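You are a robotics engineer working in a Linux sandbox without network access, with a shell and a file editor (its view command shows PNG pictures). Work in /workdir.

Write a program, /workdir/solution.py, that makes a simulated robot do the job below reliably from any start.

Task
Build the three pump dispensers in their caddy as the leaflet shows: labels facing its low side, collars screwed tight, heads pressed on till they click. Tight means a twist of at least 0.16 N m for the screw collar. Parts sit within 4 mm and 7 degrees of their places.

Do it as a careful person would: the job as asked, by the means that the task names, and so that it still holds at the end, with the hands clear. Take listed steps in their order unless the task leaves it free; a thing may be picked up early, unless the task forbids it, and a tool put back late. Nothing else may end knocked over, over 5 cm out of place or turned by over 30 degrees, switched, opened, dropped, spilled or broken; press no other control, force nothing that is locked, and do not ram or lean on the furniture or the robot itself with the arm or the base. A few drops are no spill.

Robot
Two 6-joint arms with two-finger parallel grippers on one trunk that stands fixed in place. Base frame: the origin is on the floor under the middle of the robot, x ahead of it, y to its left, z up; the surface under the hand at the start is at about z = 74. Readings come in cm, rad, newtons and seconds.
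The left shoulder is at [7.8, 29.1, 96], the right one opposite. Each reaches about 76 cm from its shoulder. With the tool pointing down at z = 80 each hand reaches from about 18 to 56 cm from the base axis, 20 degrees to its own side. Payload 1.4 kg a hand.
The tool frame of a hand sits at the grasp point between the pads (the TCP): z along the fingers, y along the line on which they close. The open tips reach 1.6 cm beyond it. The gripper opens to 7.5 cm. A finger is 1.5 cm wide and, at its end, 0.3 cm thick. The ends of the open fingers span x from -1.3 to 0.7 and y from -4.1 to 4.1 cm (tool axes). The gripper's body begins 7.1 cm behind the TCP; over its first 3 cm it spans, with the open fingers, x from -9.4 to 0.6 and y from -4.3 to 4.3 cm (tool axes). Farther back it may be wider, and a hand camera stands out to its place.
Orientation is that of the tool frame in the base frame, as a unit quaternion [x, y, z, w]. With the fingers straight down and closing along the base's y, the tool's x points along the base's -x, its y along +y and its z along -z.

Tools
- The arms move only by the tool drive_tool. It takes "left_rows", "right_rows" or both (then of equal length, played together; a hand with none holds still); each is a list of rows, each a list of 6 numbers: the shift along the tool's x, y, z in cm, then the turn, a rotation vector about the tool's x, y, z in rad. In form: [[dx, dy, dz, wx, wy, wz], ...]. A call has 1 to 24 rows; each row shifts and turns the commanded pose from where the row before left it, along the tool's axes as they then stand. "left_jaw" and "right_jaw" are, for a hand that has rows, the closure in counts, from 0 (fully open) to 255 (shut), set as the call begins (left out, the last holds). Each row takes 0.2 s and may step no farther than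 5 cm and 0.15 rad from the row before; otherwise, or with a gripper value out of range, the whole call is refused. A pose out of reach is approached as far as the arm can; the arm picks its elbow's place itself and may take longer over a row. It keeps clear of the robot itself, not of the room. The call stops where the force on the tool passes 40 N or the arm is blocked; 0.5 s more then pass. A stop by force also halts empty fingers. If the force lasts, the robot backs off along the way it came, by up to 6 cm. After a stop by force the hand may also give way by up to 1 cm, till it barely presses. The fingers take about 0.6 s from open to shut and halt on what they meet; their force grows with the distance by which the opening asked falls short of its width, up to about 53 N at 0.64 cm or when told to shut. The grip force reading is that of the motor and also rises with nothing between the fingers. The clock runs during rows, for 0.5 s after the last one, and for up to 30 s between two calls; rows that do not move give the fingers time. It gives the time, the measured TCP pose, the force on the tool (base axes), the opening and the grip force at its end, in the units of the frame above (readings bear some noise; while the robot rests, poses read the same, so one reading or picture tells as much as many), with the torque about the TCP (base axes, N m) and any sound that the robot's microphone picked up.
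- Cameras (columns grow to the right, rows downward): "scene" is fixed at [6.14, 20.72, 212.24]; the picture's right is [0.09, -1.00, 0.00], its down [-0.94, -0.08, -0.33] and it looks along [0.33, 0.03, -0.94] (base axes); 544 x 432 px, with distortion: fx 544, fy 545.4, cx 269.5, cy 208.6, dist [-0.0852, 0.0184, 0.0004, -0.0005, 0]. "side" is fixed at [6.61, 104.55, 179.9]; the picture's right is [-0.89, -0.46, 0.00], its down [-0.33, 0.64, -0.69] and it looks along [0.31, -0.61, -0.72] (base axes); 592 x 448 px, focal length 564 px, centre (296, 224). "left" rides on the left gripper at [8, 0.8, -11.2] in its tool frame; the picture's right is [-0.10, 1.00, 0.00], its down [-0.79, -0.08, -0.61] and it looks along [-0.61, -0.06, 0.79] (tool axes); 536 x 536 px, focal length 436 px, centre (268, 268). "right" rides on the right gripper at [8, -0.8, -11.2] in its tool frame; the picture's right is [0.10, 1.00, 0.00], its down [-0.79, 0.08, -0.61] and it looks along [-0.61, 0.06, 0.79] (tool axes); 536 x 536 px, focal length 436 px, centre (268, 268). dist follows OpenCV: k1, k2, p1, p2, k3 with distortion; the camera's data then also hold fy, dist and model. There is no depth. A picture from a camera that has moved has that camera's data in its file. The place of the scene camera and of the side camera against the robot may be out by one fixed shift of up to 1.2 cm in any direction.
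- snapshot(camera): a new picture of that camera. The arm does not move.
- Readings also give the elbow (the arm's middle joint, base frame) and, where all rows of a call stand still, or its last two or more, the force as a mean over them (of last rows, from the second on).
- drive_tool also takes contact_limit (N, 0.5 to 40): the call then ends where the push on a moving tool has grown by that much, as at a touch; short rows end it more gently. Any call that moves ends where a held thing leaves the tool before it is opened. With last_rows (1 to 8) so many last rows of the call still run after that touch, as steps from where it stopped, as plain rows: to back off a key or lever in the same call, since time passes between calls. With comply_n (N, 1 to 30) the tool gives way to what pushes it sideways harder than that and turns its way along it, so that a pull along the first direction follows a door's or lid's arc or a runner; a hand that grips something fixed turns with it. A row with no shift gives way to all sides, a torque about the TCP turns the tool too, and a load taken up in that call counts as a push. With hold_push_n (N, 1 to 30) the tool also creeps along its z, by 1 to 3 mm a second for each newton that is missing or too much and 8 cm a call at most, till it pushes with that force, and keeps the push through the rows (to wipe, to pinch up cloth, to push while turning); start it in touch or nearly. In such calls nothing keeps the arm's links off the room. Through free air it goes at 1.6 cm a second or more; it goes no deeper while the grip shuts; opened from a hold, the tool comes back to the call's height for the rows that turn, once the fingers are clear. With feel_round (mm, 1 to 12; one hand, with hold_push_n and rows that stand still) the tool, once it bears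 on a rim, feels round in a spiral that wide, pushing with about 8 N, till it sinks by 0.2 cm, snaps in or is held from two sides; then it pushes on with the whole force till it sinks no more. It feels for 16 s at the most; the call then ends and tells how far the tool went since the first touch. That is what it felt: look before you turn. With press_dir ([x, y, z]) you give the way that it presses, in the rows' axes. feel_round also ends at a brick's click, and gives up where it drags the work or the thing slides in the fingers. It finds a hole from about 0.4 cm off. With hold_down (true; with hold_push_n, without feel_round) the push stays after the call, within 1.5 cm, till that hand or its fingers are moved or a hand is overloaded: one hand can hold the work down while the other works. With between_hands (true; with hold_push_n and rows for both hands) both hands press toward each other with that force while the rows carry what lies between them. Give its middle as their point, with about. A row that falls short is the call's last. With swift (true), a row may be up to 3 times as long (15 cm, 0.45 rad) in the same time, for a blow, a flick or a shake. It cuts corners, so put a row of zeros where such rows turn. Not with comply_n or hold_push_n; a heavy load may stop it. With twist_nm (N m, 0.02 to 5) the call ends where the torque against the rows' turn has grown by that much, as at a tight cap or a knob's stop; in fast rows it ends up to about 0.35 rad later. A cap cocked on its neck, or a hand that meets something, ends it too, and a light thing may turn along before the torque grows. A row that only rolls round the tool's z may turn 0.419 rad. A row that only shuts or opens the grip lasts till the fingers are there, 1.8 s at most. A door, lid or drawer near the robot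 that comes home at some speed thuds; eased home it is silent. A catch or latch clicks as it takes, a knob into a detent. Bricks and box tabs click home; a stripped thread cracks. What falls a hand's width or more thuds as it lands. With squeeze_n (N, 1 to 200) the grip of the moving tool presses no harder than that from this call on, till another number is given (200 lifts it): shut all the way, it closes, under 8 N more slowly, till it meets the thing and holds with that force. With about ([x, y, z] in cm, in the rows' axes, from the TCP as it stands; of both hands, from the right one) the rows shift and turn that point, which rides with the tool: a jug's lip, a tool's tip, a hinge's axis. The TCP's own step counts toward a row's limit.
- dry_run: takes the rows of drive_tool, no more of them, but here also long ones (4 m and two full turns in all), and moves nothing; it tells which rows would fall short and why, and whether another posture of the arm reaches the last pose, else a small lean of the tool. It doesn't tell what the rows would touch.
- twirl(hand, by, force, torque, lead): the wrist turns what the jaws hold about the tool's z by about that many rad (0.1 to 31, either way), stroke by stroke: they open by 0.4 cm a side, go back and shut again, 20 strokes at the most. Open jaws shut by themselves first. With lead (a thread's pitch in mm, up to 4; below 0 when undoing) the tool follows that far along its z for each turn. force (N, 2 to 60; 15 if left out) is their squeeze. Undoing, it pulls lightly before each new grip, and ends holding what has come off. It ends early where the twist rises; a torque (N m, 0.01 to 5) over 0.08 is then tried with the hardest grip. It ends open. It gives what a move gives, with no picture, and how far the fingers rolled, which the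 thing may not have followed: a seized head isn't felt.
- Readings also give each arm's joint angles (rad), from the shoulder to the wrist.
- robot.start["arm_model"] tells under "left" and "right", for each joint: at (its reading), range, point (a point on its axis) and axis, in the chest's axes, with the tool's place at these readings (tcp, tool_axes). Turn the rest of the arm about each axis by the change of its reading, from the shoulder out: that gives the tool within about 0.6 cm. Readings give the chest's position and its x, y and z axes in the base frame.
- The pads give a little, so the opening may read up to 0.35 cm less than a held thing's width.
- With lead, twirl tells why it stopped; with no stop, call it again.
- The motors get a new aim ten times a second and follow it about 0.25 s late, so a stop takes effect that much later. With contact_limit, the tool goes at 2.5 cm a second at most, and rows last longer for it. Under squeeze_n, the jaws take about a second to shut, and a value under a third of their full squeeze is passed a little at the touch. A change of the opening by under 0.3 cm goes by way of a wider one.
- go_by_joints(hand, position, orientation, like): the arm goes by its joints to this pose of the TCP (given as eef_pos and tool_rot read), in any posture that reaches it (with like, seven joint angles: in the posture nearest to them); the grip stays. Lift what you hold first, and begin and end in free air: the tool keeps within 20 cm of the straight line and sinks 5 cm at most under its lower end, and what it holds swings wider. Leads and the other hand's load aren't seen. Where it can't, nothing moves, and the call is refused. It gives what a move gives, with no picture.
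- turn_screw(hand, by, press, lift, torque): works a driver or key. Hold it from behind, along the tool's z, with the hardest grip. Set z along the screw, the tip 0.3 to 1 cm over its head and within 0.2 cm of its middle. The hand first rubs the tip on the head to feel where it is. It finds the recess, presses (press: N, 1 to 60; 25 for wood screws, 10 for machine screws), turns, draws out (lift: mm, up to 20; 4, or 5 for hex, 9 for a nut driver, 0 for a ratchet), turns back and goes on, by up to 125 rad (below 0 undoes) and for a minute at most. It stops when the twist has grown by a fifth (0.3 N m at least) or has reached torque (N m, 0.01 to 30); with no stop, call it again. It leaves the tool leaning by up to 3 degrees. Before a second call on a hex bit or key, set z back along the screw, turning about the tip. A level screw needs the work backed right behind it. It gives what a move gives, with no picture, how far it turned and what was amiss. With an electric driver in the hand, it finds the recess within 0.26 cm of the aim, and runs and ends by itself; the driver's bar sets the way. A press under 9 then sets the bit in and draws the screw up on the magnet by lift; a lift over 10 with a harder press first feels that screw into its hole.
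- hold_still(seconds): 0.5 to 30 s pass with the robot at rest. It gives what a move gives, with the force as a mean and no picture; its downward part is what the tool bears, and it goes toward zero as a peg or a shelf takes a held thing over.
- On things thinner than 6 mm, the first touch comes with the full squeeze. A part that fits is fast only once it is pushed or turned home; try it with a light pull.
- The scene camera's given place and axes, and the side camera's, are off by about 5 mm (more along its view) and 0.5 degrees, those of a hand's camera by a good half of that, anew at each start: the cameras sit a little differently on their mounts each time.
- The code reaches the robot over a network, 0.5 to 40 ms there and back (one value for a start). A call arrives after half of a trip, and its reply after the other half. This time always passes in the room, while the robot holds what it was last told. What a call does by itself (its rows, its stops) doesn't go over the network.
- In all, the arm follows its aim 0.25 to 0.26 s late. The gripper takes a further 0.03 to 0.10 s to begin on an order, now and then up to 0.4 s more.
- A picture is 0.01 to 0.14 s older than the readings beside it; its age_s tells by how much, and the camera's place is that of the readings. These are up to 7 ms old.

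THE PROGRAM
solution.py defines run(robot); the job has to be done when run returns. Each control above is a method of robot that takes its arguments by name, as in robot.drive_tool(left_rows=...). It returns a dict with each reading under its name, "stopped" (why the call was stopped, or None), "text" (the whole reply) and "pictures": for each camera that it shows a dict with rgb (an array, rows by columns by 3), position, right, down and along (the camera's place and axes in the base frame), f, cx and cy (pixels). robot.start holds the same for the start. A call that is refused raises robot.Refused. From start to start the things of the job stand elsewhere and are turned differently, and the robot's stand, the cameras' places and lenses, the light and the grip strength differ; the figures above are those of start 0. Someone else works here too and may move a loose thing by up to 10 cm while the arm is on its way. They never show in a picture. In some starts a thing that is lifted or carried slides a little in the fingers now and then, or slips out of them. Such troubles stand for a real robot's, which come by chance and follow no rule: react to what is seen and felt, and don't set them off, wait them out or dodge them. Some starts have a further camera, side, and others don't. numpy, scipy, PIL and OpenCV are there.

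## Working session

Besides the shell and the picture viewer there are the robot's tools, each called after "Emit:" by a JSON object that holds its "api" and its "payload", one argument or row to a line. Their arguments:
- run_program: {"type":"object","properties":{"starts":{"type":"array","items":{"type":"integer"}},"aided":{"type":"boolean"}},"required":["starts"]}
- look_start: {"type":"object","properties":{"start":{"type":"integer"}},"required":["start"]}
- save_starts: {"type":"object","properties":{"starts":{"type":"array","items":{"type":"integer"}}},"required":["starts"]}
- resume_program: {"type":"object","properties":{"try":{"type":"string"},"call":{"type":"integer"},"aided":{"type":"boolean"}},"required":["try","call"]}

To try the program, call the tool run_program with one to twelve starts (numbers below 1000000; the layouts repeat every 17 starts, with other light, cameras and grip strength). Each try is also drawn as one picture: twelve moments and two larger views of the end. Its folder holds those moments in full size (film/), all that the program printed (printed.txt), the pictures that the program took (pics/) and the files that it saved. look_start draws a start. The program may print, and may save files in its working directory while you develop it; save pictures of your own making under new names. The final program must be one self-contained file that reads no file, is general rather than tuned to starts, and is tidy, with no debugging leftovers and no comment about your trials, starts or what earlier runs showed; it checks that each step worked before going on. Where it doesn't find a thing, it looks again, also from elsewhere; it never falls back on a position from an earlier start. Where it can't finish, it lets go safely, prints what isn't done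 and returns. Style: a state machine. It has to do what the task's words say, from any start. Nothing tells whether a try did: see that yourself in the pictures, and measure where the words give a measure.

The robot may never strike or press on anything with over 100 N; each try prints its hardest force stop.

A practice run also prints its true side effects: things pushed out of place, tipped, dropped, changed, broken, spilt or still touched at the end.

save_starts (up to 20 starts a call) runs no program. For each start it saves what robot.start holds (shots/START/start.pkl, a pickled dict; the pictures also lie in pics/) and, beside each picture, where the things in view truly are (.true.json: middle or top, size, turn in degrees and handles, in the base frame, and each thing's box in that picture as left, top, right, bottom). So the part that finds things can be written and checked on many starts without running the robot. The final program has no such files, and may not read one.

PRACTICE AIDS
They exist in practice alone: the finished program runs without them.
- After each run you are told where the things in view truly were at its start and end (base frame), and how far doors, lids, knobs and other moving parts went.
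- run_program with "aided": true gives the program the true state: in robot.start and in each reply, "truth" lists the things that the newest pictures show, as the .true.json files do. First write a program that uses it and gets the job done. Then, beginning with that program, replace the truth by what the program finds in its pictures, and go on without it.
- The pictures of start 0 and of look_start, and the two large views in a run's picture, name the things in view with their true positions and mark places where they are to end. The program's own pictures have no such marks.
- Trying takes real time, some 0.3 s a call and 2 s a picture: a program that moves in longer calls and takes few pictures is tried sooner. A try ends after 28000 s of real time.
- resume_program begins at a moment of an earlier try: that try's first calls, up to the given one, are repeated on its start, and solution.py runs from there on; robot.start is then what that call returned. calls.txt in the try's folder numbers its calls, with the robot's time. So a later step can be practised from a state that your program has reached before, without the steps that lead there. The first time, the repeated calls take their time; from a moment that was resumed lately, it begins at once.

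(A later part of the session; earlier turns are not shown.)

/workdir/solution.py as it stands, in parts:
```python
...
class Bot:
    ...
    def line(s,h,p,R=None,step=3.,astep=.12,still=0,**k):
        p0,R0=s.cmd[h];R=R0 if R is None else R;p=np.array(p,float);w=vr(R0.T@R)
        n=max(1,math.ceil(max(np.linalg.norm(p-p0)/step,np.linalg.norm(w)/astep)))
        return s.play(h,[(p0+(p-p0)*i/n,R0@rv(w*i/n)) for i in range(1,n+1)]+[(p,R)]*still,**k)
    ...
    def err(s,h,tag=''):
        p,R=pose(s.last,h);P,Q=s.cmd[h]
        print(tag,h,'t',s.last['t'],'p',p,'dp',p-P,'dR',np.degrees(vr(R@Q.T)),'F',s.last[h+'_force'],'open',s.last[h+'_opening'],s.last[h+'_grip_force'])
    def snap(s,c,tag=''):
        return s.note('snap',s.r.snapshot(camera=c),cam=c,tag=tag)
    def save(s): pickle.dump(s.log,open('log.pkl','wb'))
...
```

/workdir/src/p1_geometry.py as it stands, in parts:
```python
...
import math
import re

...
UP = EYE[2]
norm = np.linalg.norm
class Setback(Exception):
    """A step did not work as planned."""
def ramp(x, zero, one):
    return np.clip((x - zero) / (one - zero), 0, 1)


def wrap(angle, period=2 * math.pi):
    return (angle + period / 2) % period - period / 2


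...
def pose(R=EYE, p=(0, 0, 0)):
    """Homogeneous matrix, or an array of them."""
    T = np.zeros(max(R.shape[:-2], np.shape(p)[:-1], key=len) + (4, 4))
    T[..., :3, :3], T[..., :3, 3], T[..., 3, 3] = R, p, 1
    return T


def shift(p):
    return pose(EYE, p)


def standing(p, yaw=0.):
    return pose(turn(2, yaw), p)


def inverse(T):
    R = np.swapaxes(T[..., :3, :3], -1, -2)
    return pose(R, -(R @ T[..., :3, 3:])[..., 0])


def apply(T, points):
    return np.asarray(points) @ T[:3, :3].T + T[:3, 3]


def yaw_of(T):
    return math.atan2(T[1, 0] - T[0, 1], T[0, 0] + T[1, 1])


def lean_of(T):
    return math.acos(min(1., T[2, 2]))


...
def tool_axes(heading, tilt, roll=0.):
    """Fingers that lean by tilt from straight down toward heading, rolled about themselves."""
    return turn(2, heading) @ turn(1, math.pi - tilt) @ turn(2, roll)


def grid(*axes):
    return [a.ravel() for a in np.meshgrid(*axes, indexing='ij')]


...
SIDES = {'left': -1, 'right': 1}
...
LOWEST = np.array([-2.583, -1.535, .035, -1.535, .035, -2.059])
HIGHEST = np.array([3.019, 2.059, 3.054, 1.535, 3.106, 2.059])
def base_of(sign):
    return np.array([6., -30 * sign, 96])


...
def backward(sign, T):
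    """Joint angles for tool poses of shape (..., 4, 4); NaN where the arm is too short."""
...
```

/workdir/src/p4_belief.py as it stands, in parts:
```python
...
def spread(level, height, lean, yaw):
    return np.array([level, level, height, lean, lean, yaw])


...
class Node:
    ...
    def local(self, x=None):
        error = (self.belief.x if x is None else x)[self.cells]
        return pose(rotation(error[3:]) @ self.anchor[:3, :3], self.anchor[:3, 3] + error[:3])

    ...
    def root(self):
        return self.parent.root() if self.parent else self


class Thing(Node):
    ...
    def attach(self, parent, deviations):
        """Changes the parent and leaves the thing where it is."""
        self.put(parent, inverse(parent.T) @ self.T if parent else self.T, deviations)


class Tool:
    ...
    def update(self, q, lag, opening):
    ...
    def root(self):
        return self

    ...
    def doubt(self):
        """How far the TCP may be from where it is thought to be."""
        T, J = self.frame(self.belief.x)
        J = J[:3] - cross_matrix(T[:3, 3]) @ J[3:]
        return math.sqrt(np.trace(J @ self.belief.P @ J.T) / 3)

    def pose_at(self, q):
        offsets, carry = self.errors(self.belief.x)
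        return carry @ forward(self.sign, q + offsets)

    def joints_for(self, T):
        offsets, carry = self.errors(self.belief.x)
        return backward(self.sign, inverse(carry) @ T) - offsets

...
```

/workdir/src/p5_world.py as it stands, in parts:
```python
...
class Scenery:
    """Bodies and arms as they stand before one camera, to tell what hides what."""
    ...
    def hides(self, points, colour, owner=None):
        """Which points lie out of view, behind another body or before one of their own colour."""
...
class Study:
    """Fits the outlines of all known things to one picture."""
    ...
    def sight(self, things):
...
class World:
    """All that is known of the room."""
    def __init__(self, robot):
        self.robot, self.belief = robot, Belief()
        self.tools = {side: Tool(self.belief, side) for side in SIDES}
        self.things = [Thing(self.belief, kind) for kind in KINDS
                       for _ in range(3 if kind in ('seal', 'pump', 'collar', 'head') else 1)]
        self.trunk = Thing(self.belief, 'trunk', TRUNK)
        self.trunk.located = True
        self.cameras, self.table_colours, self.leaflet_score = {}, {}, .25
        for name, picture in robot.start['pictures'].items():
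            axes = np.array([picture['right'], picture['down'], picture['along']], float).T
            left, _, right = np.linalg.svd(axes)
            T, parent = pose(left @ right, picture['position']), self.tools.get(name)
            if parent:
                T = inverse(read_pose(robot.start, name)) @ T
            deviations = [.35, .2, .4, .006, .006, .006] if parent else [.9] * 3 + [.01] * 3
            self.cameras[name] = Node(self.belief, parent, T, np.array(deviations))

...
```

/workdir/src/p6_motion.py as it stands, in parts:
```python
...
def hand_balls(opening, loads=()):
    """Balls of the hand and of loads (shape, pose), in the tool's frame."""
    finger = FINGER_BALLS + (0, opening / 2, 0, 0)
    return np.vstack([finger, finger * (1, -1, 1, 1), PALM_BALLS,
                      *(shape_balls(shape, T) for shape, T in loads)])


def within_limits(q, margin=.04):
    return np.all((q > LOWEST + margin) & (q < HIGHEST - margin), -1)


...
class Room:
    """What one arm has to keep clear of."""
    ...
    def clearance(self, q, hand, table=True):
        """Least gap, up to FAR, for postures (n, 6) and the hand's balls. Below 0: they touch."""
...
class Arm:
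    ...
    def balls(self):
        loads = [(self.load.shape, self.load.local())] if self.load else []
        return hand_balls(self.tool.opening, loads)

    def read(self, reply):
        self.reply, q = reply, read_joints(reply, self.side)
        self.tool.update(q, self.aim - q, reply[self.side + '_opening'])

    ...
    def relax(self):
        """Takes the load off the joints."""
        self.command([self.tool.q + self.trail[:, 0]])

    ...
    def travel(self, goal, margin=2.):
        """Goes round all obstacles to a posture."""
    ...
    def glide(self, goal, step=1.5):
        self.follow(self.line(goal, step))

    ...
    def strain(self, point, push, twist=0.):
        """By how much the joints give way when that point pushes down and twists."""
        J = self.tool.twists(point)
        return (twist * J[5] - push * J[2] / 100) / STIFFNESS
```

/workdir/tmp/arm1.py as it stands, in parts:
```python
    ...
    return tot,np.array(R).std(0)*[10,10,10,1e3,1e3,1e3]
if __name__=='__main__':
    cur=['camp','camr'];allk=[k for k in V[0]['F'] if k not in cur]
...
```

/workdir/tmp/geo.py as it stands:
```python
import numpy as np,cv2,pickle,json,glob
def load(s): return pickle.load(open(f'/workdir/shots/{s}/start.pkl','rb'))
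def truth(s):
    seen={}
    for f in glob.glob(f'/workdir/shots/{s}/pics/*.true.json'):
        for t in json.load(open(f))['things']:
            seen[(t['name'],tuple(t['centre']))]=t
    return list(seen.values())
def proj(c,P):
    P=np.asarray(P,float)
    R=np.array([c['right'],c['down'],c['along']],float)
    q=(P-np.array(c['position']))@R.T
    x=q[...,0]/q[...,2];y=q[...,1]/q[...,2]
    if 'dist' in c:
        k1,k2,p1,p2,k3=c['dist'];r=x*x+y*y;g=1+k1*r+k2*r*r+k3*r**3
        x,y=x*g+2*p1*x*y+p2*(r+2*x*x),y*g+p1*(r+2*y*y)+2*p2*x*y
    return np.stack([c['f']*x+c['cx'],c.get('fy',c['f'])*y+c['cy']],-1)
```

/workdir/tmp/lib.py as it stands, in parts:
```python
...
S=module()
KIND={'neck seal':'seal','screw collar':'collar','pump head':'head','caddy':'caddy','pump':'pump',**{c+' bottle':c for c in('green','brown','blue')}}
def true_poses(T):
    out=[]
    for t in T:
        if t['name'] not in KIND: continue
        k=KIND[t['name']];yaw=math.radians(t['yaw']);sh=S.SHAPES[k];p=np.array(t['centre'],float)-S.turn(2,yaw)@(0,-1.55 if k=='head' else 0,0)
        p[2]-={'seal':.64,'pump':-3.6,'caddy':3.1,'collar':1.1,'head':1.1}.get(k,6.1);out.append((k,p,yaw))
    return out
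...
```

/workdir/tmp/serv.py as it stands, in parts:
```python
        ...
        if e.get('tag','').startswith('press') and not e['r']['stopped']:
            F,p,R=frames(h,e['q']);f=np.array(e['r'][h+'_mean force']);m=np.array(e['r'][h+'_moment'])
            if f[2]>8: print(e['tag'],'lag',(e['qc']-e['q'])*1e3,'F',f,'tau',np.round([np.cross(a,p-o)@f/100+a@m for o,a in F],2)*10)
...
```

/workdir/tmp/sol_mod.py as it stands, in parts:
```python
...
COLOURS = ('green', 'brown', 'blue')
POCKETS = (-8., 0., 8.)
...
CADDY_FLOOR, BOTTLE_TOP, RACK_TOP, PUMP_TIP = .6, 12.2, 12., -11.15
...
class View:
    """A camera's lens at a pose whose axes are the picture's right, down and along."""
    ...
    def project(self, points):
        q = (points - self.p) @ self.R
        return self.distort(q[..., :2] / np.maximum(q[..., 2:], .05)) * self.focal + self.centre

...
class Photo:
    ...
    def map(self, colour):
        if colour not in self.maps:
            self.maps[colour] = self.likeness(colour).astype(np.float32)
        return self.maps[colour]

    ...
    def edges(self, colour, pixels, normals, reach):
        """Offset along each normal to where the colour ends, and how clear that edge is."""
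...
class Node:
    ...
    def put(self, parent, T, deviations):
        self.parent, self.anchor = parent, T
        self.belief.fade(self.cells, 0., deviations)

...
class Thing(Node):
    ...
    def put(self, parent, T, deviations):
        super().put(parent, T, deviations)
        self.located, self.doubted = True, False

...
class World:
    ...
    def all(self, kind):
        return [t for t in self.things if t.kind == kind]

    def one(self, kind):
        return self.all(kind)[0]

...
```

```bash
cd /workdir && cat > src/p7_plans.py <<'EOF'


# ------------------------------------------------------------------------------------- plans

class Part(NamedTuple):
    """How a kind of part is held and fitted. Heights are along its own axis."""
    floor: float    # the fingertips stay above this height
    width: float    # width between the fingers
    squeeze: float
    lift: float     # rise that frees it from where it stands
    seat: float     # height of its place above the bottom of the bottle
    entry: float    # height above its place at which it may first touch
    push: float


PARTS = {
    **{colour: Part(10.55, 2.42, 45, 3., 0., 3.4, 5) for colour in COLOURS},
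    'seal': Part(.5, 2.42, 15, 2., 11.4, .8, 4),
    'pump': Part(.45, 1.49, 30, 12.5, 12.65, 11.15, 10),
    'collar': Part(.5, 3.18, 30, 2., 10.85, 5.8, 4),
    'head': Part(.45, 2.4, 45, 2., 15.3, 1.3, 25),
}
PAD = np.array([0, 0, .9])
HEADINGS = np.radians(np.arange(0, 360, 10))
TILTS = np.radians(np.arange(-60, 81, 5))
SPARE = 2.4


def grips(kind, headings, tilts):
    """Poses of the tool in the frame of a part."""
    R = tool_axes(headings, tilts)
    height = PARTS[kind].floor + .55 * np.cos(tilts) + .56 * abs(np.sin(tilts))
    return pose(R, np.multiply.outer(height, UP) - R @ PAD)


def raised(T, height):
    return shift(height * UP) @ T


def withdrawn(T):
    """The pose from which the hand comes to a grip, and to which it leaves."""
    return raised(T, 1.5) @ shift((0, 0, -4))


def awkwardness(room, poses, opening):
    """Cost of each column of tool poses: infinite if one of them is out of reach or not free."""
    hand = hand_balls(opening)
    hand[:, 3] -= ramp(hand[:, 2], -4, -1)
    q = room.tool.joints_for(np.array(poses))
    cost = np.where(within_limits(q, .06).all(0), 0., np.inf)
    for postures in q:
        rows = np.flatnonzero(np.isfinite(cost))
        gaps = room.clearance(postures[rows], hand)
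        cramped = ramp(np.minimum(postures[rows] - LOWEST, HIGHEST - postures[rows]), .35, 0)
        here = (cramped ** 2).sum(1) + ramp(postures[rows, 2], .9, .3) + ramp(gaps, 2.5, .8) ** 2
        cost[rows] = np.where(gaps > .8, np.maximum(cost[rows], here), np.inf)
    return cost


class Plan(NamedTuple):
    """One carry: the arm's grip on a part, and the turn about the upright of the part at its goal."""
    cost: float
    arm: Arm
    part: Thing
    grip: np.ndarray
    yaw: float


def pick_costs(arm, part):
    """Cost of taking a part where it is, for each heading and tilt."""
    headings, tilts = grid(HEADINGS, TILTS)
    T, spec = part.T @ grips(part.kind, headings, tilts), PARTS[part.kind]
    cost = awkwardness(Room(arm, other_arm=False), [T, withdrawn(T), raised(T, spec.lift)],
                       spec.width + SPARE)
    if part.kind == 'head':
        cost += np.where(abs(np.sin(headings)) > .6, 1 - abs(np.sin(headings)), np.inf)
    return cost.reshape(len(HEADINGS), -1)


def place_costs(arm, part, goal):
    """Cost of fitting a part at a goal, for each heading and tilt."""
    headings, tilts = grid(HEADINGS, TILTS)
    T, spec = goal @ grips(part.kind, headings, tilts), PARTS[part.kind]
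    cost = awkwardness(Room(arm, [part], False), [T, withdrawn(T), raised(T, spec.entry + 2.5)],
                       spec.width + 1.6)
    return (cost + 3 * (tilts - .1) ** 2).reshape(len(HEADINGS), -1)


def best_carry(arm, part, picks, places):
    """The cheapest grip that serves both at the start and at the goal."""
    count = len(HEADINGS)
    turns = {'head': [0], **{colour: [0, count // 2] for colour in COLOURS}}.get(part.kind,
                                                                               range(count))
    costs = np.array([picks + np.roll(places, -k, 0) for k in turns])
    k, heading, tilt = np.unravel_index(costs.argmin(), costs.shape)
    return Plan(costs.min(), arm, part, grips(part.kind, HEADINGS[heading], TILTS[tilt]),
                HEADINGS[turns[k]])


def viewpoints(arm, target, distance):
    """Free postures from which the arm's camera shows a point, with their costs, best first."""
    tool, camera = arm.tool, arm.world.cameras[arm.side].local()
    outward = math.atan2(*(target - base_of(tool.sign))[1::-1])
    turns, tilts, ranges = grid(np.arange(-1.8, 1.9, .3), np.arange(-.7, .8, .2),
                                distance * np.array([1, 1.25, 1.6, 2.1]))
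    R = tool_axes(outward + turns, tilts)
    ray = camera[:3, :3] @ [0, -.24, .97]
    rays = R @ ray
    q = tool.joints_for(pose(R, target - ranges[:, None] * rays - R @ camera[:3, 3]))
    cost = (ranges / distance + 2 * ramp(rays[:, 2], -.75, -.2)
            + norm((q - tool.q) * LEVERS, axis=1) / 150)
    free = (Room(arm).clearance(q, arm.balls()) > min(3 + 2 * tool.doubt(), FAR - .1))
    order = [k for k in np.argsort(cost) if free[k] and rays[k, 2] < -.15]
    return q[order], cost[order]


def best_view(arm, points, distance, owner=None):
    """Cost and posture of the arm's best view of some points."""
    world, best = arm.world, (np.inf, None)
    camera = world.cameras[arm.side]
    bodies = [b for b in world.bodies(camera) if b.root() is not arm.tool]
    scenery = None
    for q, cost in list(zip(*viewpoints(arm, points.mean(0), distance)))[:60]:
        if cost > best[0]:
            break
        view = View(world.robot.start['pictures'][arm.side], arm.tool.pose_at(q) @ camera.local())
        scenery = Scenery(view, bodies, [arm.other.tool.balls], world.belief.x)
        cost += 5 * scenery.hides(points, None, owner).mean()
        if cost < best[0]:
            best = cost, q
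    return best


def rest_posture():
    """The arm folded up over the side of the robot."""
    q = backward(1, pose(tool_axes(0., .2), base_of(1) + (27, 0, 9)))
    return q + (-1.25, 0, 0, 0, 0, 0)
EOF
cat > src/p8_task.py <<'EOF'


# -------------------------------------------------------------------------------------- task

IN_HAND = np.array([.15, .02, .12, .01, .03, .02])


class Job:
    """One part of the leaflet's list and the pocket that it belongs to."""

    def __init__(self, kind, pocket):
        self.kind, self.pocket, self.spec = kind, pocket, PARTS[kind]
        self.part, self.setbacks = None, 0

    def __str__(self):
        colour = COLOURS[self.pocket]
        return colour + ' bottle' if self.kind == colour else '%s of the %s bottle' % (self.kind, colour)


class Builder:
    """The state machine. Each state is a method that gives the next one."""

    def __init__(self, robot):
        self.world = world = World(robot)
        self.arms = [Arm(world, side) for side in SIDES]
        for arm, other in zip(self.arms, self.arms[::-1]):
            arm.other = other
            arm.read(robot.start)
        self.caddy = world.one('caddy')
        self.jobs = [Job(kind or colour, pocket) for kind in (None, 'seal', 'pump', 'collar', 'head')
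                     for pocket, colour in enumerate(COLOURS)]
        self.job = self.plan = None
        self.state = self.begin

    def run(self):
        while self.state:
            self.state = self.state()

    def rest(self, arm):
        if norm(arm.tool.q - rest_posture()) > .2:
            arm.travel(rest_posture())

    def inspect(self, thing, distance=28, seek=False):
        """Looks at a thing with the hand that sees it best. Gives the quality of its fit."""
        points = apply(thing.T, np.vstack([piece.points[::7] for piece in thing.shape.pieces]))
        (cost, q), arm = min(((best_view(arm, points, distance, thing), arm) for arm in self.arms),
                             key=lambda offer: offer[0][0])
        if q is None:
            return 0.
        arm.travel(q)
        return self.world.look(arm.side, seek=seek).get(thing, 0.)

    def goal(self):
        """Where the part of the job belongs."""
        job = self.job
        place = self.caddy.T @ shift((POCKETS[job.pocket], 0, CADDY_FLOOR))
        if job.kind not in COLOURS:
            bottle = self.world.one(COLOURS[job.pocket])
            place[:3, 3] = apply(bottle.T, job.spec.seat * UP)
        return place

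    def begin(self):
        pictures = self.world.robot.start['pictures']
        for name in sorted(pictures):
            self.world.look(name, pictures[name], seek=name not in SIDES)
        return self.survey

    def survey(self):
        world = self.world
        for arm in self.arms:
            self.rest(arm)
        for name in world.cameras:
            if name not in SIDES:
                world.look(name)
        for thing in (self.caddy, world.one('rack'), *map(world.one, COLOURS)):
            if thing.located:
                self.inspect(thing, 34, True)
        return self.choose

    def choose(self):
        self.job = job = next((job for job in self.jobs if not job.part), None)
        if not job:
            return None
        parts = [t for t in self.world.all(job.kind) if t.located and not t.fitted]
        plans = [best_carry(arm, part, pick_costs(arm, part), place_costs(arm, part, self.goal()))
                 for arm in self.arms for part in parts]
        self.plan = min(plans, key=lambda plan: plan.cost)
        if not np.isfinite(self.plan.cost):
            raise Setback('no grip')
        return self.fetch

    def fetch(self):
        _, arm, part, grip, _ = self.plan
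        spec, tool, world = PARTS[part.kind], arm.tool, self.world
        self.rest(arm.other)
        arm.jaws(spec.width + SPARE)
        arm.travel(tool.joints_for(withdrawn(part.T @ grip)))
        world.look(arm.side, seek=False)
        near = part.T @ grip @ shift((0, 0, -1.5))
        arm.glide(near)
        arm.settle(near, PAD, spread(.3, .5, .03, .05), 2)
        world.look(arm.side, seek=False)
        arm.glide(part.T @ grip, .7)
        arm.settle(part.T @ grip, PAD, spread(.13, .13, .025, .05))
        arm.jaws(0, spec.squeeze)
        held = inverse(tool.T) @ part.T
        held[1, 3] -= apply(held, spec.floor * UP)[1]
        part.put(tool, held, IN_HAND)
        arm.glide(raised(tool.T, spec.lift), 1.)
        world.look(arm.side, seek=False)
        return self.align

    def carried_to(self, height):
        """The tool's pose that puts the part in the hand at a height over its place."""
        return raised(self.goal(), height) @ standing((0, 0, 0), self.plan.yaw) @ inverse(self.plan.part.local())

    def align(self):
        _, arm, part, _, _ = self.plan
        spec, tool, world = self.job.spec, arm.tool, self.world
        arm.travel(tool.joints_for(self.carried_to(spec.entry + 2.5)))
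        world.look(arm.side, seek=False)
        lowest = min(piece.points[:, 2].min() for piece in part.shape.pieces)
        slack = spread(.07, .25, .02, .03 if part.shape.period else .3)
        arm.glide(self.carried_to(spec.entry + .7), .8)
        arm.settle(self.carried_to(spec.entry + .7), apply(part.local(), lowest * UP), 2 * slack, 2)
        world.look(arm.side, seek=False)
        arm.settle(self.carried_to(spec.entry + .4), apply(part.local(), lowest * UP), slack)
        return self.seat

    def seat(self):
        _, arm, part, _, _ = self.plan
        spec, tool, world = self.job.spec, arm.tool, self.world
        path = arm.line(self.carried_to(0), .4)
        arm.follow(path, free=False)
        arm.follow([path[-1] + share * arm.strain(part.p, spec.push) for share in (.3, .6, 1)], free=False)
        return self.release

    def release(self):
        _, arm, part, _, _ = self.plan
        spec, tool, world = self.job.spec, arm.tool, self.world
        arm.relax()
        parent = self.caddy if part.kind in COLOURS else world.one(COLOURS[self.job.pocket])
        part.attach(parent, spread(.15, .15, .02, .04))
        part.fitted, self.job.part = True, part
        arm.jaws(spec.width + 1.6)
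        arm.glide(withdrawn(tool.T))
        world.look(arm.side, seek=False)
        return self.choose


def run(robot):
    Builder(robot).run()
EOF
sed -i 's/^import re$/from typing import NamedTuple/' src/p1_geometry.py
cat > dev/hooks.py <<'EOF'


# ================================================================ development hooks
import os, pickle, time, traceback, sys, gzip
np.set_printoptions(precision=2, suppress=True, linewidth=200)
_KIND = {'neck seal': 'seal', 'screw collar': 'collar', 'pump head': 'head', 'caddy': 'caddy', 'pump': 'pump', **{c + ' bottle': c for c in COLOURS}}
class _D: log = None; n = 0; looks = 0; truth = None; t = 0; replies = []; t0 = time.time(); builder = None; overlays = True
def say(*a):
    print('[%d %.0fs]' % (_D.n, time.time() - _D.t0), *a, file=_D.log, flush=True)
class Proxy:
    def __init__(s, robot): s.robot = robot; s.start = robot.start; s.Refused = robot.Refused
    def __getstate__(s): return dict(start=s.start)
    def __getattr__(s, name):
        if name.startswith('__') or name == 'robot': raise AttributeError(name)
        def call(**k):
            r = getattr(s.robot, name)(**k); _D.n += 1
            _D.truth = r.get('truth', _D.truth)
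            pics = {c: {**p, 'rgb': cv2.imencode('.png', p['rgb'])[1]} for c, p in (r.get('pictures') or {}).items()}
            pickle.dump((name, k, {**r, 'pictures': pics}), _D.rec); _D.rec.flush()
            if name != 'snapshot':
                odd = [l for l in r['text'].split('\n') if not l.startswith(('left', 'right', 't:', 'chest', 'truth'))]
                if odd or r['stopped']: say('TEXT', r['stopped'], odd)
            return r
        return call
def true_parts():
    out = []
    for t in _D.truth or []:
        if t['name'] in _KIND: out.append((_KIND[t['name']], np.array(t['centre'], float), t.get('yaw', 0), t.get('tilt', 0)))
    return out
_MID = {'seal': (0, 0, .64), 'pump': (0, 0, -3.6), 'caddy': (0, 0, 3.1), 'collar': (0, 0, 1.1), 'head': (0, -1.55, 1.1)}
def versus(t):
    c = apply(t.T, _MID.get(t.kind, (0, 0, 6.1))); o = [a for a in true_parts() if a[0] == t.kind]
    if not o: return '%s %s' % (t.kind, c)
    k, p, yaw, tilt = min(o, key=lambda a: norm(a[1] - c))
    return '%s true %s yaw %s tilt %s err %s dyaw %.1f lean %.1f' % (t.kind, p, yaw, tilt, c - p, math.degrees(wrap(yaw_of(t.T) - math.radians(yaw), t.shape.period or 1e-9)), math.degrees(lean_of(t.T)))
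def overlay(world, name, pic):
    st = Study(world, name, pic); im = pic['rgb'][:, :, ::-1].copy(); v = st.view
    for s in st.sight([t for t in world.things if t.located]):
        u = v.project(apply(s.thing.T, s.points)); e, c = st.photo.edges(s.thing.shape.colour, u, s.normals, 2.5)
        for a, ee, cc in zip(np.round(u).astype(int), e, c):
            if 0 <= a[1] < im.shape[0] and 0 <= a[0] < im.shape[1]: im[a[1], a[0]] = (0, 255, 0) if cc > .3 and abs(ee) < 1.5 else (0, 0, 255)
    return im
_look = World.look
def look(self, name, picture=None, *a, **k):
    picture = picture or self.robot.snapshot(camera=name)['pictures'][name]
    t0 = time.process_time(); q = _look(self, name, picture, *a, **k)
    say('look', name, '%.1fs' % (time.process_time() - t0), ' '.join('%s%.2f' % (t.kind[:3], v) for t, v in q.items()))
    b = _D.builder
    if b and b.plan and _D.truth:
        say('     ', versus(b.plan.part))
        if b.job and b.state.__name__ not in ('fetch',): say('     ', versus(b.caddy if b.job.kind in COLOURS else self.one(COLOURS[b.job.pocket])))
    if _D.overlays:
        t0 = time.process_time()
        im = overlay(self, name, picture); cv2.putText(im, '%d %s' % (_D.n, b.state.__name__ if b else ''), (4, 16), 0, .55, (255, 0, 255), 2)
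        cv2.imwrite('o%04d_%s.jpg' % (_D.n, name), im, [cv2.IMWRITE_JPEG_QUALITY, 92])
    return q
World.look = look
_settle = Arm.settle
def settle(self, goal, point, slack, *a, **k):
    n = _D.n; e = _settle(self, goal, point, slack, *a, **k)
    say('  settle %d calls err %.2f' % (_D.n - n, e), apply(self.tool.T, point) - apply(goal, point)); return e
Arm.settle = settle
_jaws = Arm.jaws
def jaws(self, *a, **k):
    r = _jaws(self, *a, **k); say('  jaws', a, self.tool.opening, self.reply[self.side + '_grip_force']); return r
Arm.jaws = jaws
def status(arm, tag=''):
    r = arm.reply; b = _D.builder
    say('  st', tag, 'F', r.get(arm.side + '_mean force', r[arm.side + '_force']), 'M', r[arm.side + '_moment'], 'lag', np.round(1e3 * (arm.aim - arm.tool.q)).astype(int), 'open', arm.tool.opening, 'part-goal', b.plan.part.p - b.goal()[:3, 3] if b.plan and b.job else '')
_follow = Arm.follow
def follow(self, path, *a, **k):
    r = _follow(self, path, *a, **k)
    if k.get('free') is False: status(self)
    return r
Arm.follow = follow
def checkpoint(b):
    with gzip.open('c%04d_%s.pkl' % (_D.n, b.state.__name__), 'wb', 1) as f:
        start = b.world.robot.start
        b.world.robot.start = {**start, 'pictures': {c: {**p, 'rgb': np.zeros_like(p['rgb'])} for c, p in start['pictures'].items()}}
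        pickle.dump(b, f); b.world.robot.start = start
class _U(pickle.Unpickler):
    def find_class(s, m, n): return globals()[n] if n in globals() and not m.startswith(('numpy', 'builtins', 'scipy')) else super().find_class(m, n)
def restore(path, robot):
    b = _U(gzip.open(path)).load(); b.world.robot.robot = robot; b.world.robot.Refused = robot.Refused
    _D.n = int(os.path.basename(path)[1:5]); return b
def _register():
    import types
    if __name__ not in sys.modules or getattr(sys.modules[__name__], 'Builder', None) is not Builder:
        m = types.ModuleType(__name__); m.__dict__.update(globals()); sys.modules[__name__] = m
def traced(b):
    state = b.state
    try: checkpoint(b)
    except Exception as e: say('no checkpoint', repr(e))
    say('==', state.__name__, b.job or '', *((b.plan.arm.side, 'cost %.2f tilt %.0f' % (b.plan.cost, math.degrees(math.acos(-b.plan.grip[2, 2]))), b.plan.part.p) if state.__name__ == 'fetch' else ()))
RESUME = None
def stop_at(b): return False
def run(robot):
    _register(); _D.log = open('log.txt', 'w'); _D.rec = open('rec.pkl', 'wb'); _D.truth = robot.start.get('truth'); _D.t0 = time.time()
    pickle.dump(dict(robot.start), _D.rec)
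    try:
        b = _D.builder = restore(RESUME, robot) if RESUME else Builder(Proxy(robot))
        while b.state and not stop_at(b):
            traced(b)
            b.step() if hasattr(b, 'step') else setattr(b, 'state', b.state())
    except Exception:
        say(traceback.format_exc()); print(traceback.format_exc()[-400:])
    say('END cpu %.0f' % time.process_time())
EOF
cat > mk.sh <<'EOF'
#!/bin/bash
# usage: mk.sh [extra files]  -> development build
cd /workdir; cat src/p*.py dev/hooks.py "$@" > solution.py; python -m py_compile solution.py && rm -rf __pycache__
EOF
chmod +x mk.sh
cat > dev/x1.py <<'EOF'
def stop_at(b): return b.job is not None and b.job.kind=='seal' and b.job.pocket==1
EOF
./mk.sh dev/x1.py
cat > tmp/t_plan.py <<'EOF'
from lib import *
from geo import load,truth
def world_from_truth(s):
    st=load(s);b=S.Builder(types.SimpleNamespace(start=st));w=b.world
    w.look('scene',st['pictures']['scene'])
    for t in w.things:
        if t.kind not in('rack','leaflet','pump'):t.located=False
    for k,p,yaw in true_poses(truth(s)):
        if k=='pump':continue
        t=next((t for t in w.all(k) if not t.located),None)
        if t:t.put(None,S.standing((p[0],p[1],74),yaw),S.ON_TABLE*.1)
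    return b
if __name__=='__main__':
  for s in map(int,sys.argv[1:]):
    b=world_from_truth(s);w=b.world;o=[];t0=time.time()
    for job in b.jobs:
        b.job=job
        parts=[t for t in w.all(job.kind) if t.located and not t.fitted]
        plans=[S.best_carry(arm,part,S.pick_costs(arm,part),S.place_costs(arm,part,b.goal())) for arm in b.arms for part in parts]
        if not plans:o.append(job.kind+' none');continue
        p=min(plans,key=lambda p:p.cost)
        o.append('%s %s%.1f/%.0f'%(job.kind[:2],p.arm.side[0].upper(),p.cost,math.degrees(math.atan2(-p.grip[2,0],-p.grip[2,2]))))
        p.part.put(None,b.goal(),S.ON_TABLE*.1);p.part.fitted=True
    print(s,'%.0fs'%(time.time()-t0),' | '.join(o))
EOF
cd tmp; export OMP_NUM_THREADS=1 OPENBLAS_NUM_THREADS=1; python t_plan.py 0 1 2 3 4 5 6 7 8 > a.txt & python t_plan.py 9 10 11 12 13 14 15 16 > b.txt; wait; cat a.txt b.txt
```

```text
0 9s gr L0.7/10 | br L0.7/10 | bl L0.7/10 | se L0.7/10 | se L0.7/10 | se L1.2/25 | pu L1.6/40 | pu L1.9/45 | pu L2.5/50 | co L0.5/10 | co L0.5/10 | co Linf/-60 | he L0.5/15 | he L0.6/20 | he L1.7/-10
1 11s gr L0.7/10 | br L0.7/15 | bl L0.7/10 | se L0.7/10 | se L0.7/10 | se L0.7/10 | pu L1.6/40 | pu L2.2/45 | pu R2.8/55 | co L0.5/10 | co L0.5/10 | co L0.6/20 | he L0.7/15 | he L0.6/15 | he L1.0/30
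2 11s gr L0.7/15 | br L0.8/20 | bl L1.1/25 | se L0.7/10 | se L0.7/15 | se L0.9/25 | pu L2.7/55 | pu R2.2/45 | pu R1.6/40 | co L0.5/15 | co L0.7/20 | co Linf/-60 | he L0.5/20 | he L0.9/30 | he Linf/-60
3 9s gr L0.8/20 | br L0.7/15 | bl L1.7/40 | se L0.7/15 | se L0.7/10 | se L0.7/15 | pu R1.9/45 | pu L2.7/55 | pu L3.5/60 | co L0.6/20 | co L2.0/35 | co Linf/-60 | he L0.8/25 | he L1.2/25 | he Linf/-60
4 9s gr L3.6/60 | br L0.7/15 | bl L4.6/70 | se L0.7/10 | se L0.7/10 | se L0.7/5 | pu L0.8/20 | pu L0.8/20 | pu L0.9/25 | co L0.5/10 | co L0.5/10 | co L0.7/-10 | he L0.6/20 | he L0.5/15 | he L1.6/35
5 11s gr L0.7/10 | br L0.7/10 | bl L0.7/15 | se L0.7/10 | se L0.7/10 | se L0.7/15 | pu R2.7/55 | pu R1.9/45 | pu R1.3/35 | co L0.5/10 | co L0.8/25 | co L1.2/35 | he L0.5/15 | he Linf/-60 | he R1.8/-25
6 8s gr L0.7/10 | br L0.9/20 | bl L7.2/80 | se L0.7/10 | se L0.7/10 | se Linf/-60 | pu L0.8/20 | pu L0.8/20 | pu L0.9/25 | co L0.5/10 | co L0.5/10 | co Linf/-60 | he L0.5/15 | he L0.8/10 | he Linf/-60
7 8s gr L1.4/35 | br L0.7/10 | bl L0.7/10 | se L0.7/10 | se L0.7/10 | se L0.7/10 | pump none | pump none | pump none | co L0.5/10 | co L0.5/15 | co L0.5/5 | he L0.7/20 | he L0.6/5 | he L3.0/40
8 7s gr L0.8/20 | br L1.1/30 | bl L1.6/40 | se L0.7/15 | se L0.9/25 | se L1.3/35 | pu L2.7/55 | pu L3.7/65 | pu L4.8/70 | co L0.6/20 | co L0.9/30 | co L1.6/40 | he L0.8/20 | he L2.4/-30 | he Linf/-60
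9 10s gr L1.1/30 | br L0.9/25 | bl L0.7/10 | se L0.8/20 | se L0.7/10 | se L0.7/5 | pu L1.6/40 | pu L1.9/45 | pu L2.5/50 | co L0.9/30 | co L1.0/-20 | co R2.2/45 | he L1.1/25 | he L0.9/20 | he Linf/-60
10 10s gr L1.8/40 | br L0.7/10 | bl L0.9/25 | se L0.7/10 | se L0.7/10 | se L0.8/20 | pu L1.1/30 | pu L1.3/35 | pu L1.9/45 | co L0.5/10 | co L0.5/10 | co L0.7/25 | he L0.4/10 | he L0.7/10 | he Linf/-60
11 11s gr L0.7/10 | br L0.8/20 | bl L3.4/60 | se L0.7/10 | se L0.7/10 | se L0.7/10 | pu L1.9/45 | pu L2.2/50 | pu R1.8/40 | co L0.5/10 | co L0.5/10 | co L0.6/20 | he L0.5/15 | he Linf/-60 | he L2.1/-5
12 11s gr L0.7/15 | br L0.7/10 | bl L0.7/10 | se L0.7/15 | se L0.7/10 | se L0.7/10 | pu L1.6/40 | pu L2.2/50 | pu L3.0/55 | co L0.6/20 | co L0.5/10 | co L0.9/-5 | he L0.6/20 | he L0.5/15 | he L0.6/10
13 9s gr L0.7/10 | br L0.7/10 | bl L0.7/10 | se L0.7/10 | se L0.7/10 | se L0.7/10 | pu L0.8/20 | pu L1.1/25 | pu L1.3/35 | co L0.5/10 | co L0.5/10 | co L0.8/-15 | he L0.6/5 | he L0.8/0 | he L1.3/-5
14 11s gr L0.9/25 | br L0.7/10 | bl L0.7/10 | se L0.7/10 | se L0.7/10 | se L0.7/10 | pu L1.9/45 | pu L2.2/50 | pu R2.1/45 | co L0.5/10 | co L0.5/10 | co L0.5/10 | he L0.4/10 | he L0.5/20 | he Linf/-60
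15 7s gr L0.7/15 | br L0.7/15 | bl L0.8/20 | se L0.7/10 | se L0.7/15 | se L0.9/25 | pu L0.9/25 | pu L1.0/25 | pu L1.2/30 | co L0.5/15 | co L0.7/20 | co L1.3/-25 | he L0.5/15 | he Linf/-60 | he Linf/-60
16 9s gr L0.7/10 | br L1.1/30 | bl L0.7/10 | se L0.7/10 | se L0.7/10 | se L0.7/5 | pu L1.3/35 | pu L1.6/40 | pu L2.0/45 | co L0.5/10 | co L0.5/10 | co Linf/-60 | he L0.8/10 | he L1.1/10 | he Linf/-60
```

Emit:
{"api": "run_program", "payload": {
  "starts": [13,12],
  "aided": true
}}

```text
start 13: the program ran to its end; ended at 177 s after 110 calls; force stops 0; side effects: pd seal1 is still touched; picture: runs/008_start13/film.png
truly, at the start (base frame, cm): caddy middle [25.8, 52.1, 77.1], turned -43.0 degrees; green bottle middle [27.9, 69.2, 80.1], turned -34.0 degrees; neck seal middle [19.6, 70.5, 74.6], turned -99.0 degrees; pump middle [50.9, 41.0, 82.4], turned -45.0 degrees; brown bottle middle [6.8, 66.1, 80.1], turned -17.0 degrees; neck seal middle [-2.6, 62.6, 74.6], turned 20.0 degrees; pump middle [55.2, 36.8, 82.4], turned -45.0 degrees; blue bottle middle [8.7, 76.0, 80.1], turned 48.0 degrees; neck seal middle [23.5, 32.4, 74.6], turned 45.0 degrees; pump middle [59.4, 32.5, 82.4], turned -45.0 degrees; screw collar middle [41.6, 45.7, 75.1], turned -102.0 degrees; pump head middle [26.6, 26.1, 75.1], turned 86.0 degrees; screw collar middle [44.0, 30.8, 75.1], turned 154.0 degrees; pump head middle [32.4, 57.5, 75.1], turned 15.0 degrees; screw collar middle [47.9, 20.5, 75.1], turned -141.0 degrees; pump head middle [20.8, 41.3, 75.1], turned -97.0 degrees
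truly, at the end (base frame, cm): caddy middle [25.8, 52.1, 77.1], turned -43.0 degrees; green bottle middle [20.0, 57.4, 81.3], turned -133.0 degrees; neck seal middle [19.6, 70.5, 74.6], turned -99.0 degrees; pump middle [50.9, 41.0, 82.4], turned -45.0 degrees; brown bottle middle [25.8, 52.3, 81.3], turned -132.0 degrees; neck seal middle [-2.6, 62.6, 76.8], turned 20.0 degrees; pump middle [55.2, 36.8, 82.4], turned -45.0 degrees; blue bottle middle [31.6, 46.8, 81.3], turned -43.0 degrees; neck seal middle [23.5, 32.4, 74.6], turned 45.0 degrees; pump middle [59.4, 32.5, 82.4], turned -45.0 degrees; screw collar middle [41.6, 45.7, 75.1], turned -102.0 degrees; pump head middle [26.6, 26.1, 75.1], turned 86.0 degrees; screw collar middle [44.0, 30.8, 75.1], turned 154.0 degrees; pump head middle [32.4, 57.5, 75.1], turned 15.0 degrees; screw collar middle [47.9, 20.5, 75.1], turned -141.0 degrees; pump head middle [20.8, 41.3, 75.1], turned -97.0 degrees
low(self.line(goal, step))
    ~~~~~~~~~~~^^^^^^^^^^^^^^^^^^^^^^^
  File "solution.py", line 1703, in follow
    r = _follow(self, path, *a, **k)
  File "solution.py", line 1257, in follow
    raise Setback('the %s arm was stopped: %s' % (self.side, stopped))
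<run_path>.Setback: the left arm was stopped: stopped in row 4 (left hand): the arm was blocked; the commanded pose is now the measured one

start 12: the program ran to its end; ended at 206 s after 123 calls; force stops 0; side effects: none; picture: runs/008_start12/film.png
truly, at the start (base frame, cm): caddy middle [49.2, 22.8, 77.1], turned 112.0 degrees; green bottle middle [36.7, 31.0, 80.1], turned -171.0 degrees; neck seal middle [29.7, 32.0, 74.6], turned -146.0 degrees; pump middle [50.0, -7.0, 82.4], turned -90.0 degrees; brown bottle middle [40.7, 45.9, 80.1], turned -100.0 degrees; neck seal middle [43.3, 53.8, 74.6], turned -69.0 degrees; pump middle [50.0, -13.0, 82.4], turned -90.0 degrees; blue bottle middle [23.5, 38.6, 80.1], turned 111.0 degrees; neck seal middle [27.5, -4.2, 74.6], turned 51.0 degrees; pump middle [50.0, -19.0, 82.4], turned -90.0 degrees; screw collar middle [41.8, 7.0, 75.1], turned 90.0 degrees; pump head middle [37.4, 18.1, 75.1], turned 157.0 degrees; screw collar middle [21.6, -10.3, 75.1], turned -159.0 degrees; pump head middle [36.1, 2.4, 75.1], turned 87.0 degrees; screw collar middle [41.4, -3.6, 75.1], turned 83.0 degrees; pump head middle [29.2, 19.4, 75.1], turned 72.0 degrees
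truly, at the end (base frame, cm): caddy middle [49.2, 22.8, 77.1], turned 112.0 degrees; green bottle middle [52.2, 15.5, 81.3], turned -69.0 degrees; neck seal middle [29.7, 32.0, 74.6], turned -146.0 degrees; pump middle [50.0, -7.0, 82.4], turned -90.0 degrees; brown bottle middle [49.2, 22.7, 81.3], turned -68.0 degrees; neck seal middle [43.3, 53.8, 74.6], turned -69.0 degrees; pump middle [50.0, -13.0, 82.4], turned -90.0 degrees; blue bottle middle [46.1, 30.1, 81.3], turned -158.0 degrees; neck seal middle [52.2, 15.5, 87.2], turned 147.0 degrees; pump middle [50.0, -19.0, 82.4], turned -90.0 degrees; screw collar middle [41.8, 7.0, 75.1], turned 90.0 degrees; pump head middle [37.4, 18.1, 75.1], turned 157.0 degrees; screw collar middle [21.6, -10.3, 75.1], turned -159.0 degrees; pump head middle [36.1, 2.4, 75.1], turned 87.0 degrees; screw collar middle [41.4, -3.6, 75.1], turned 83.0 degrees; pump head middle [29.2, 19.4, 75.1], turned 72.0 degrees
```

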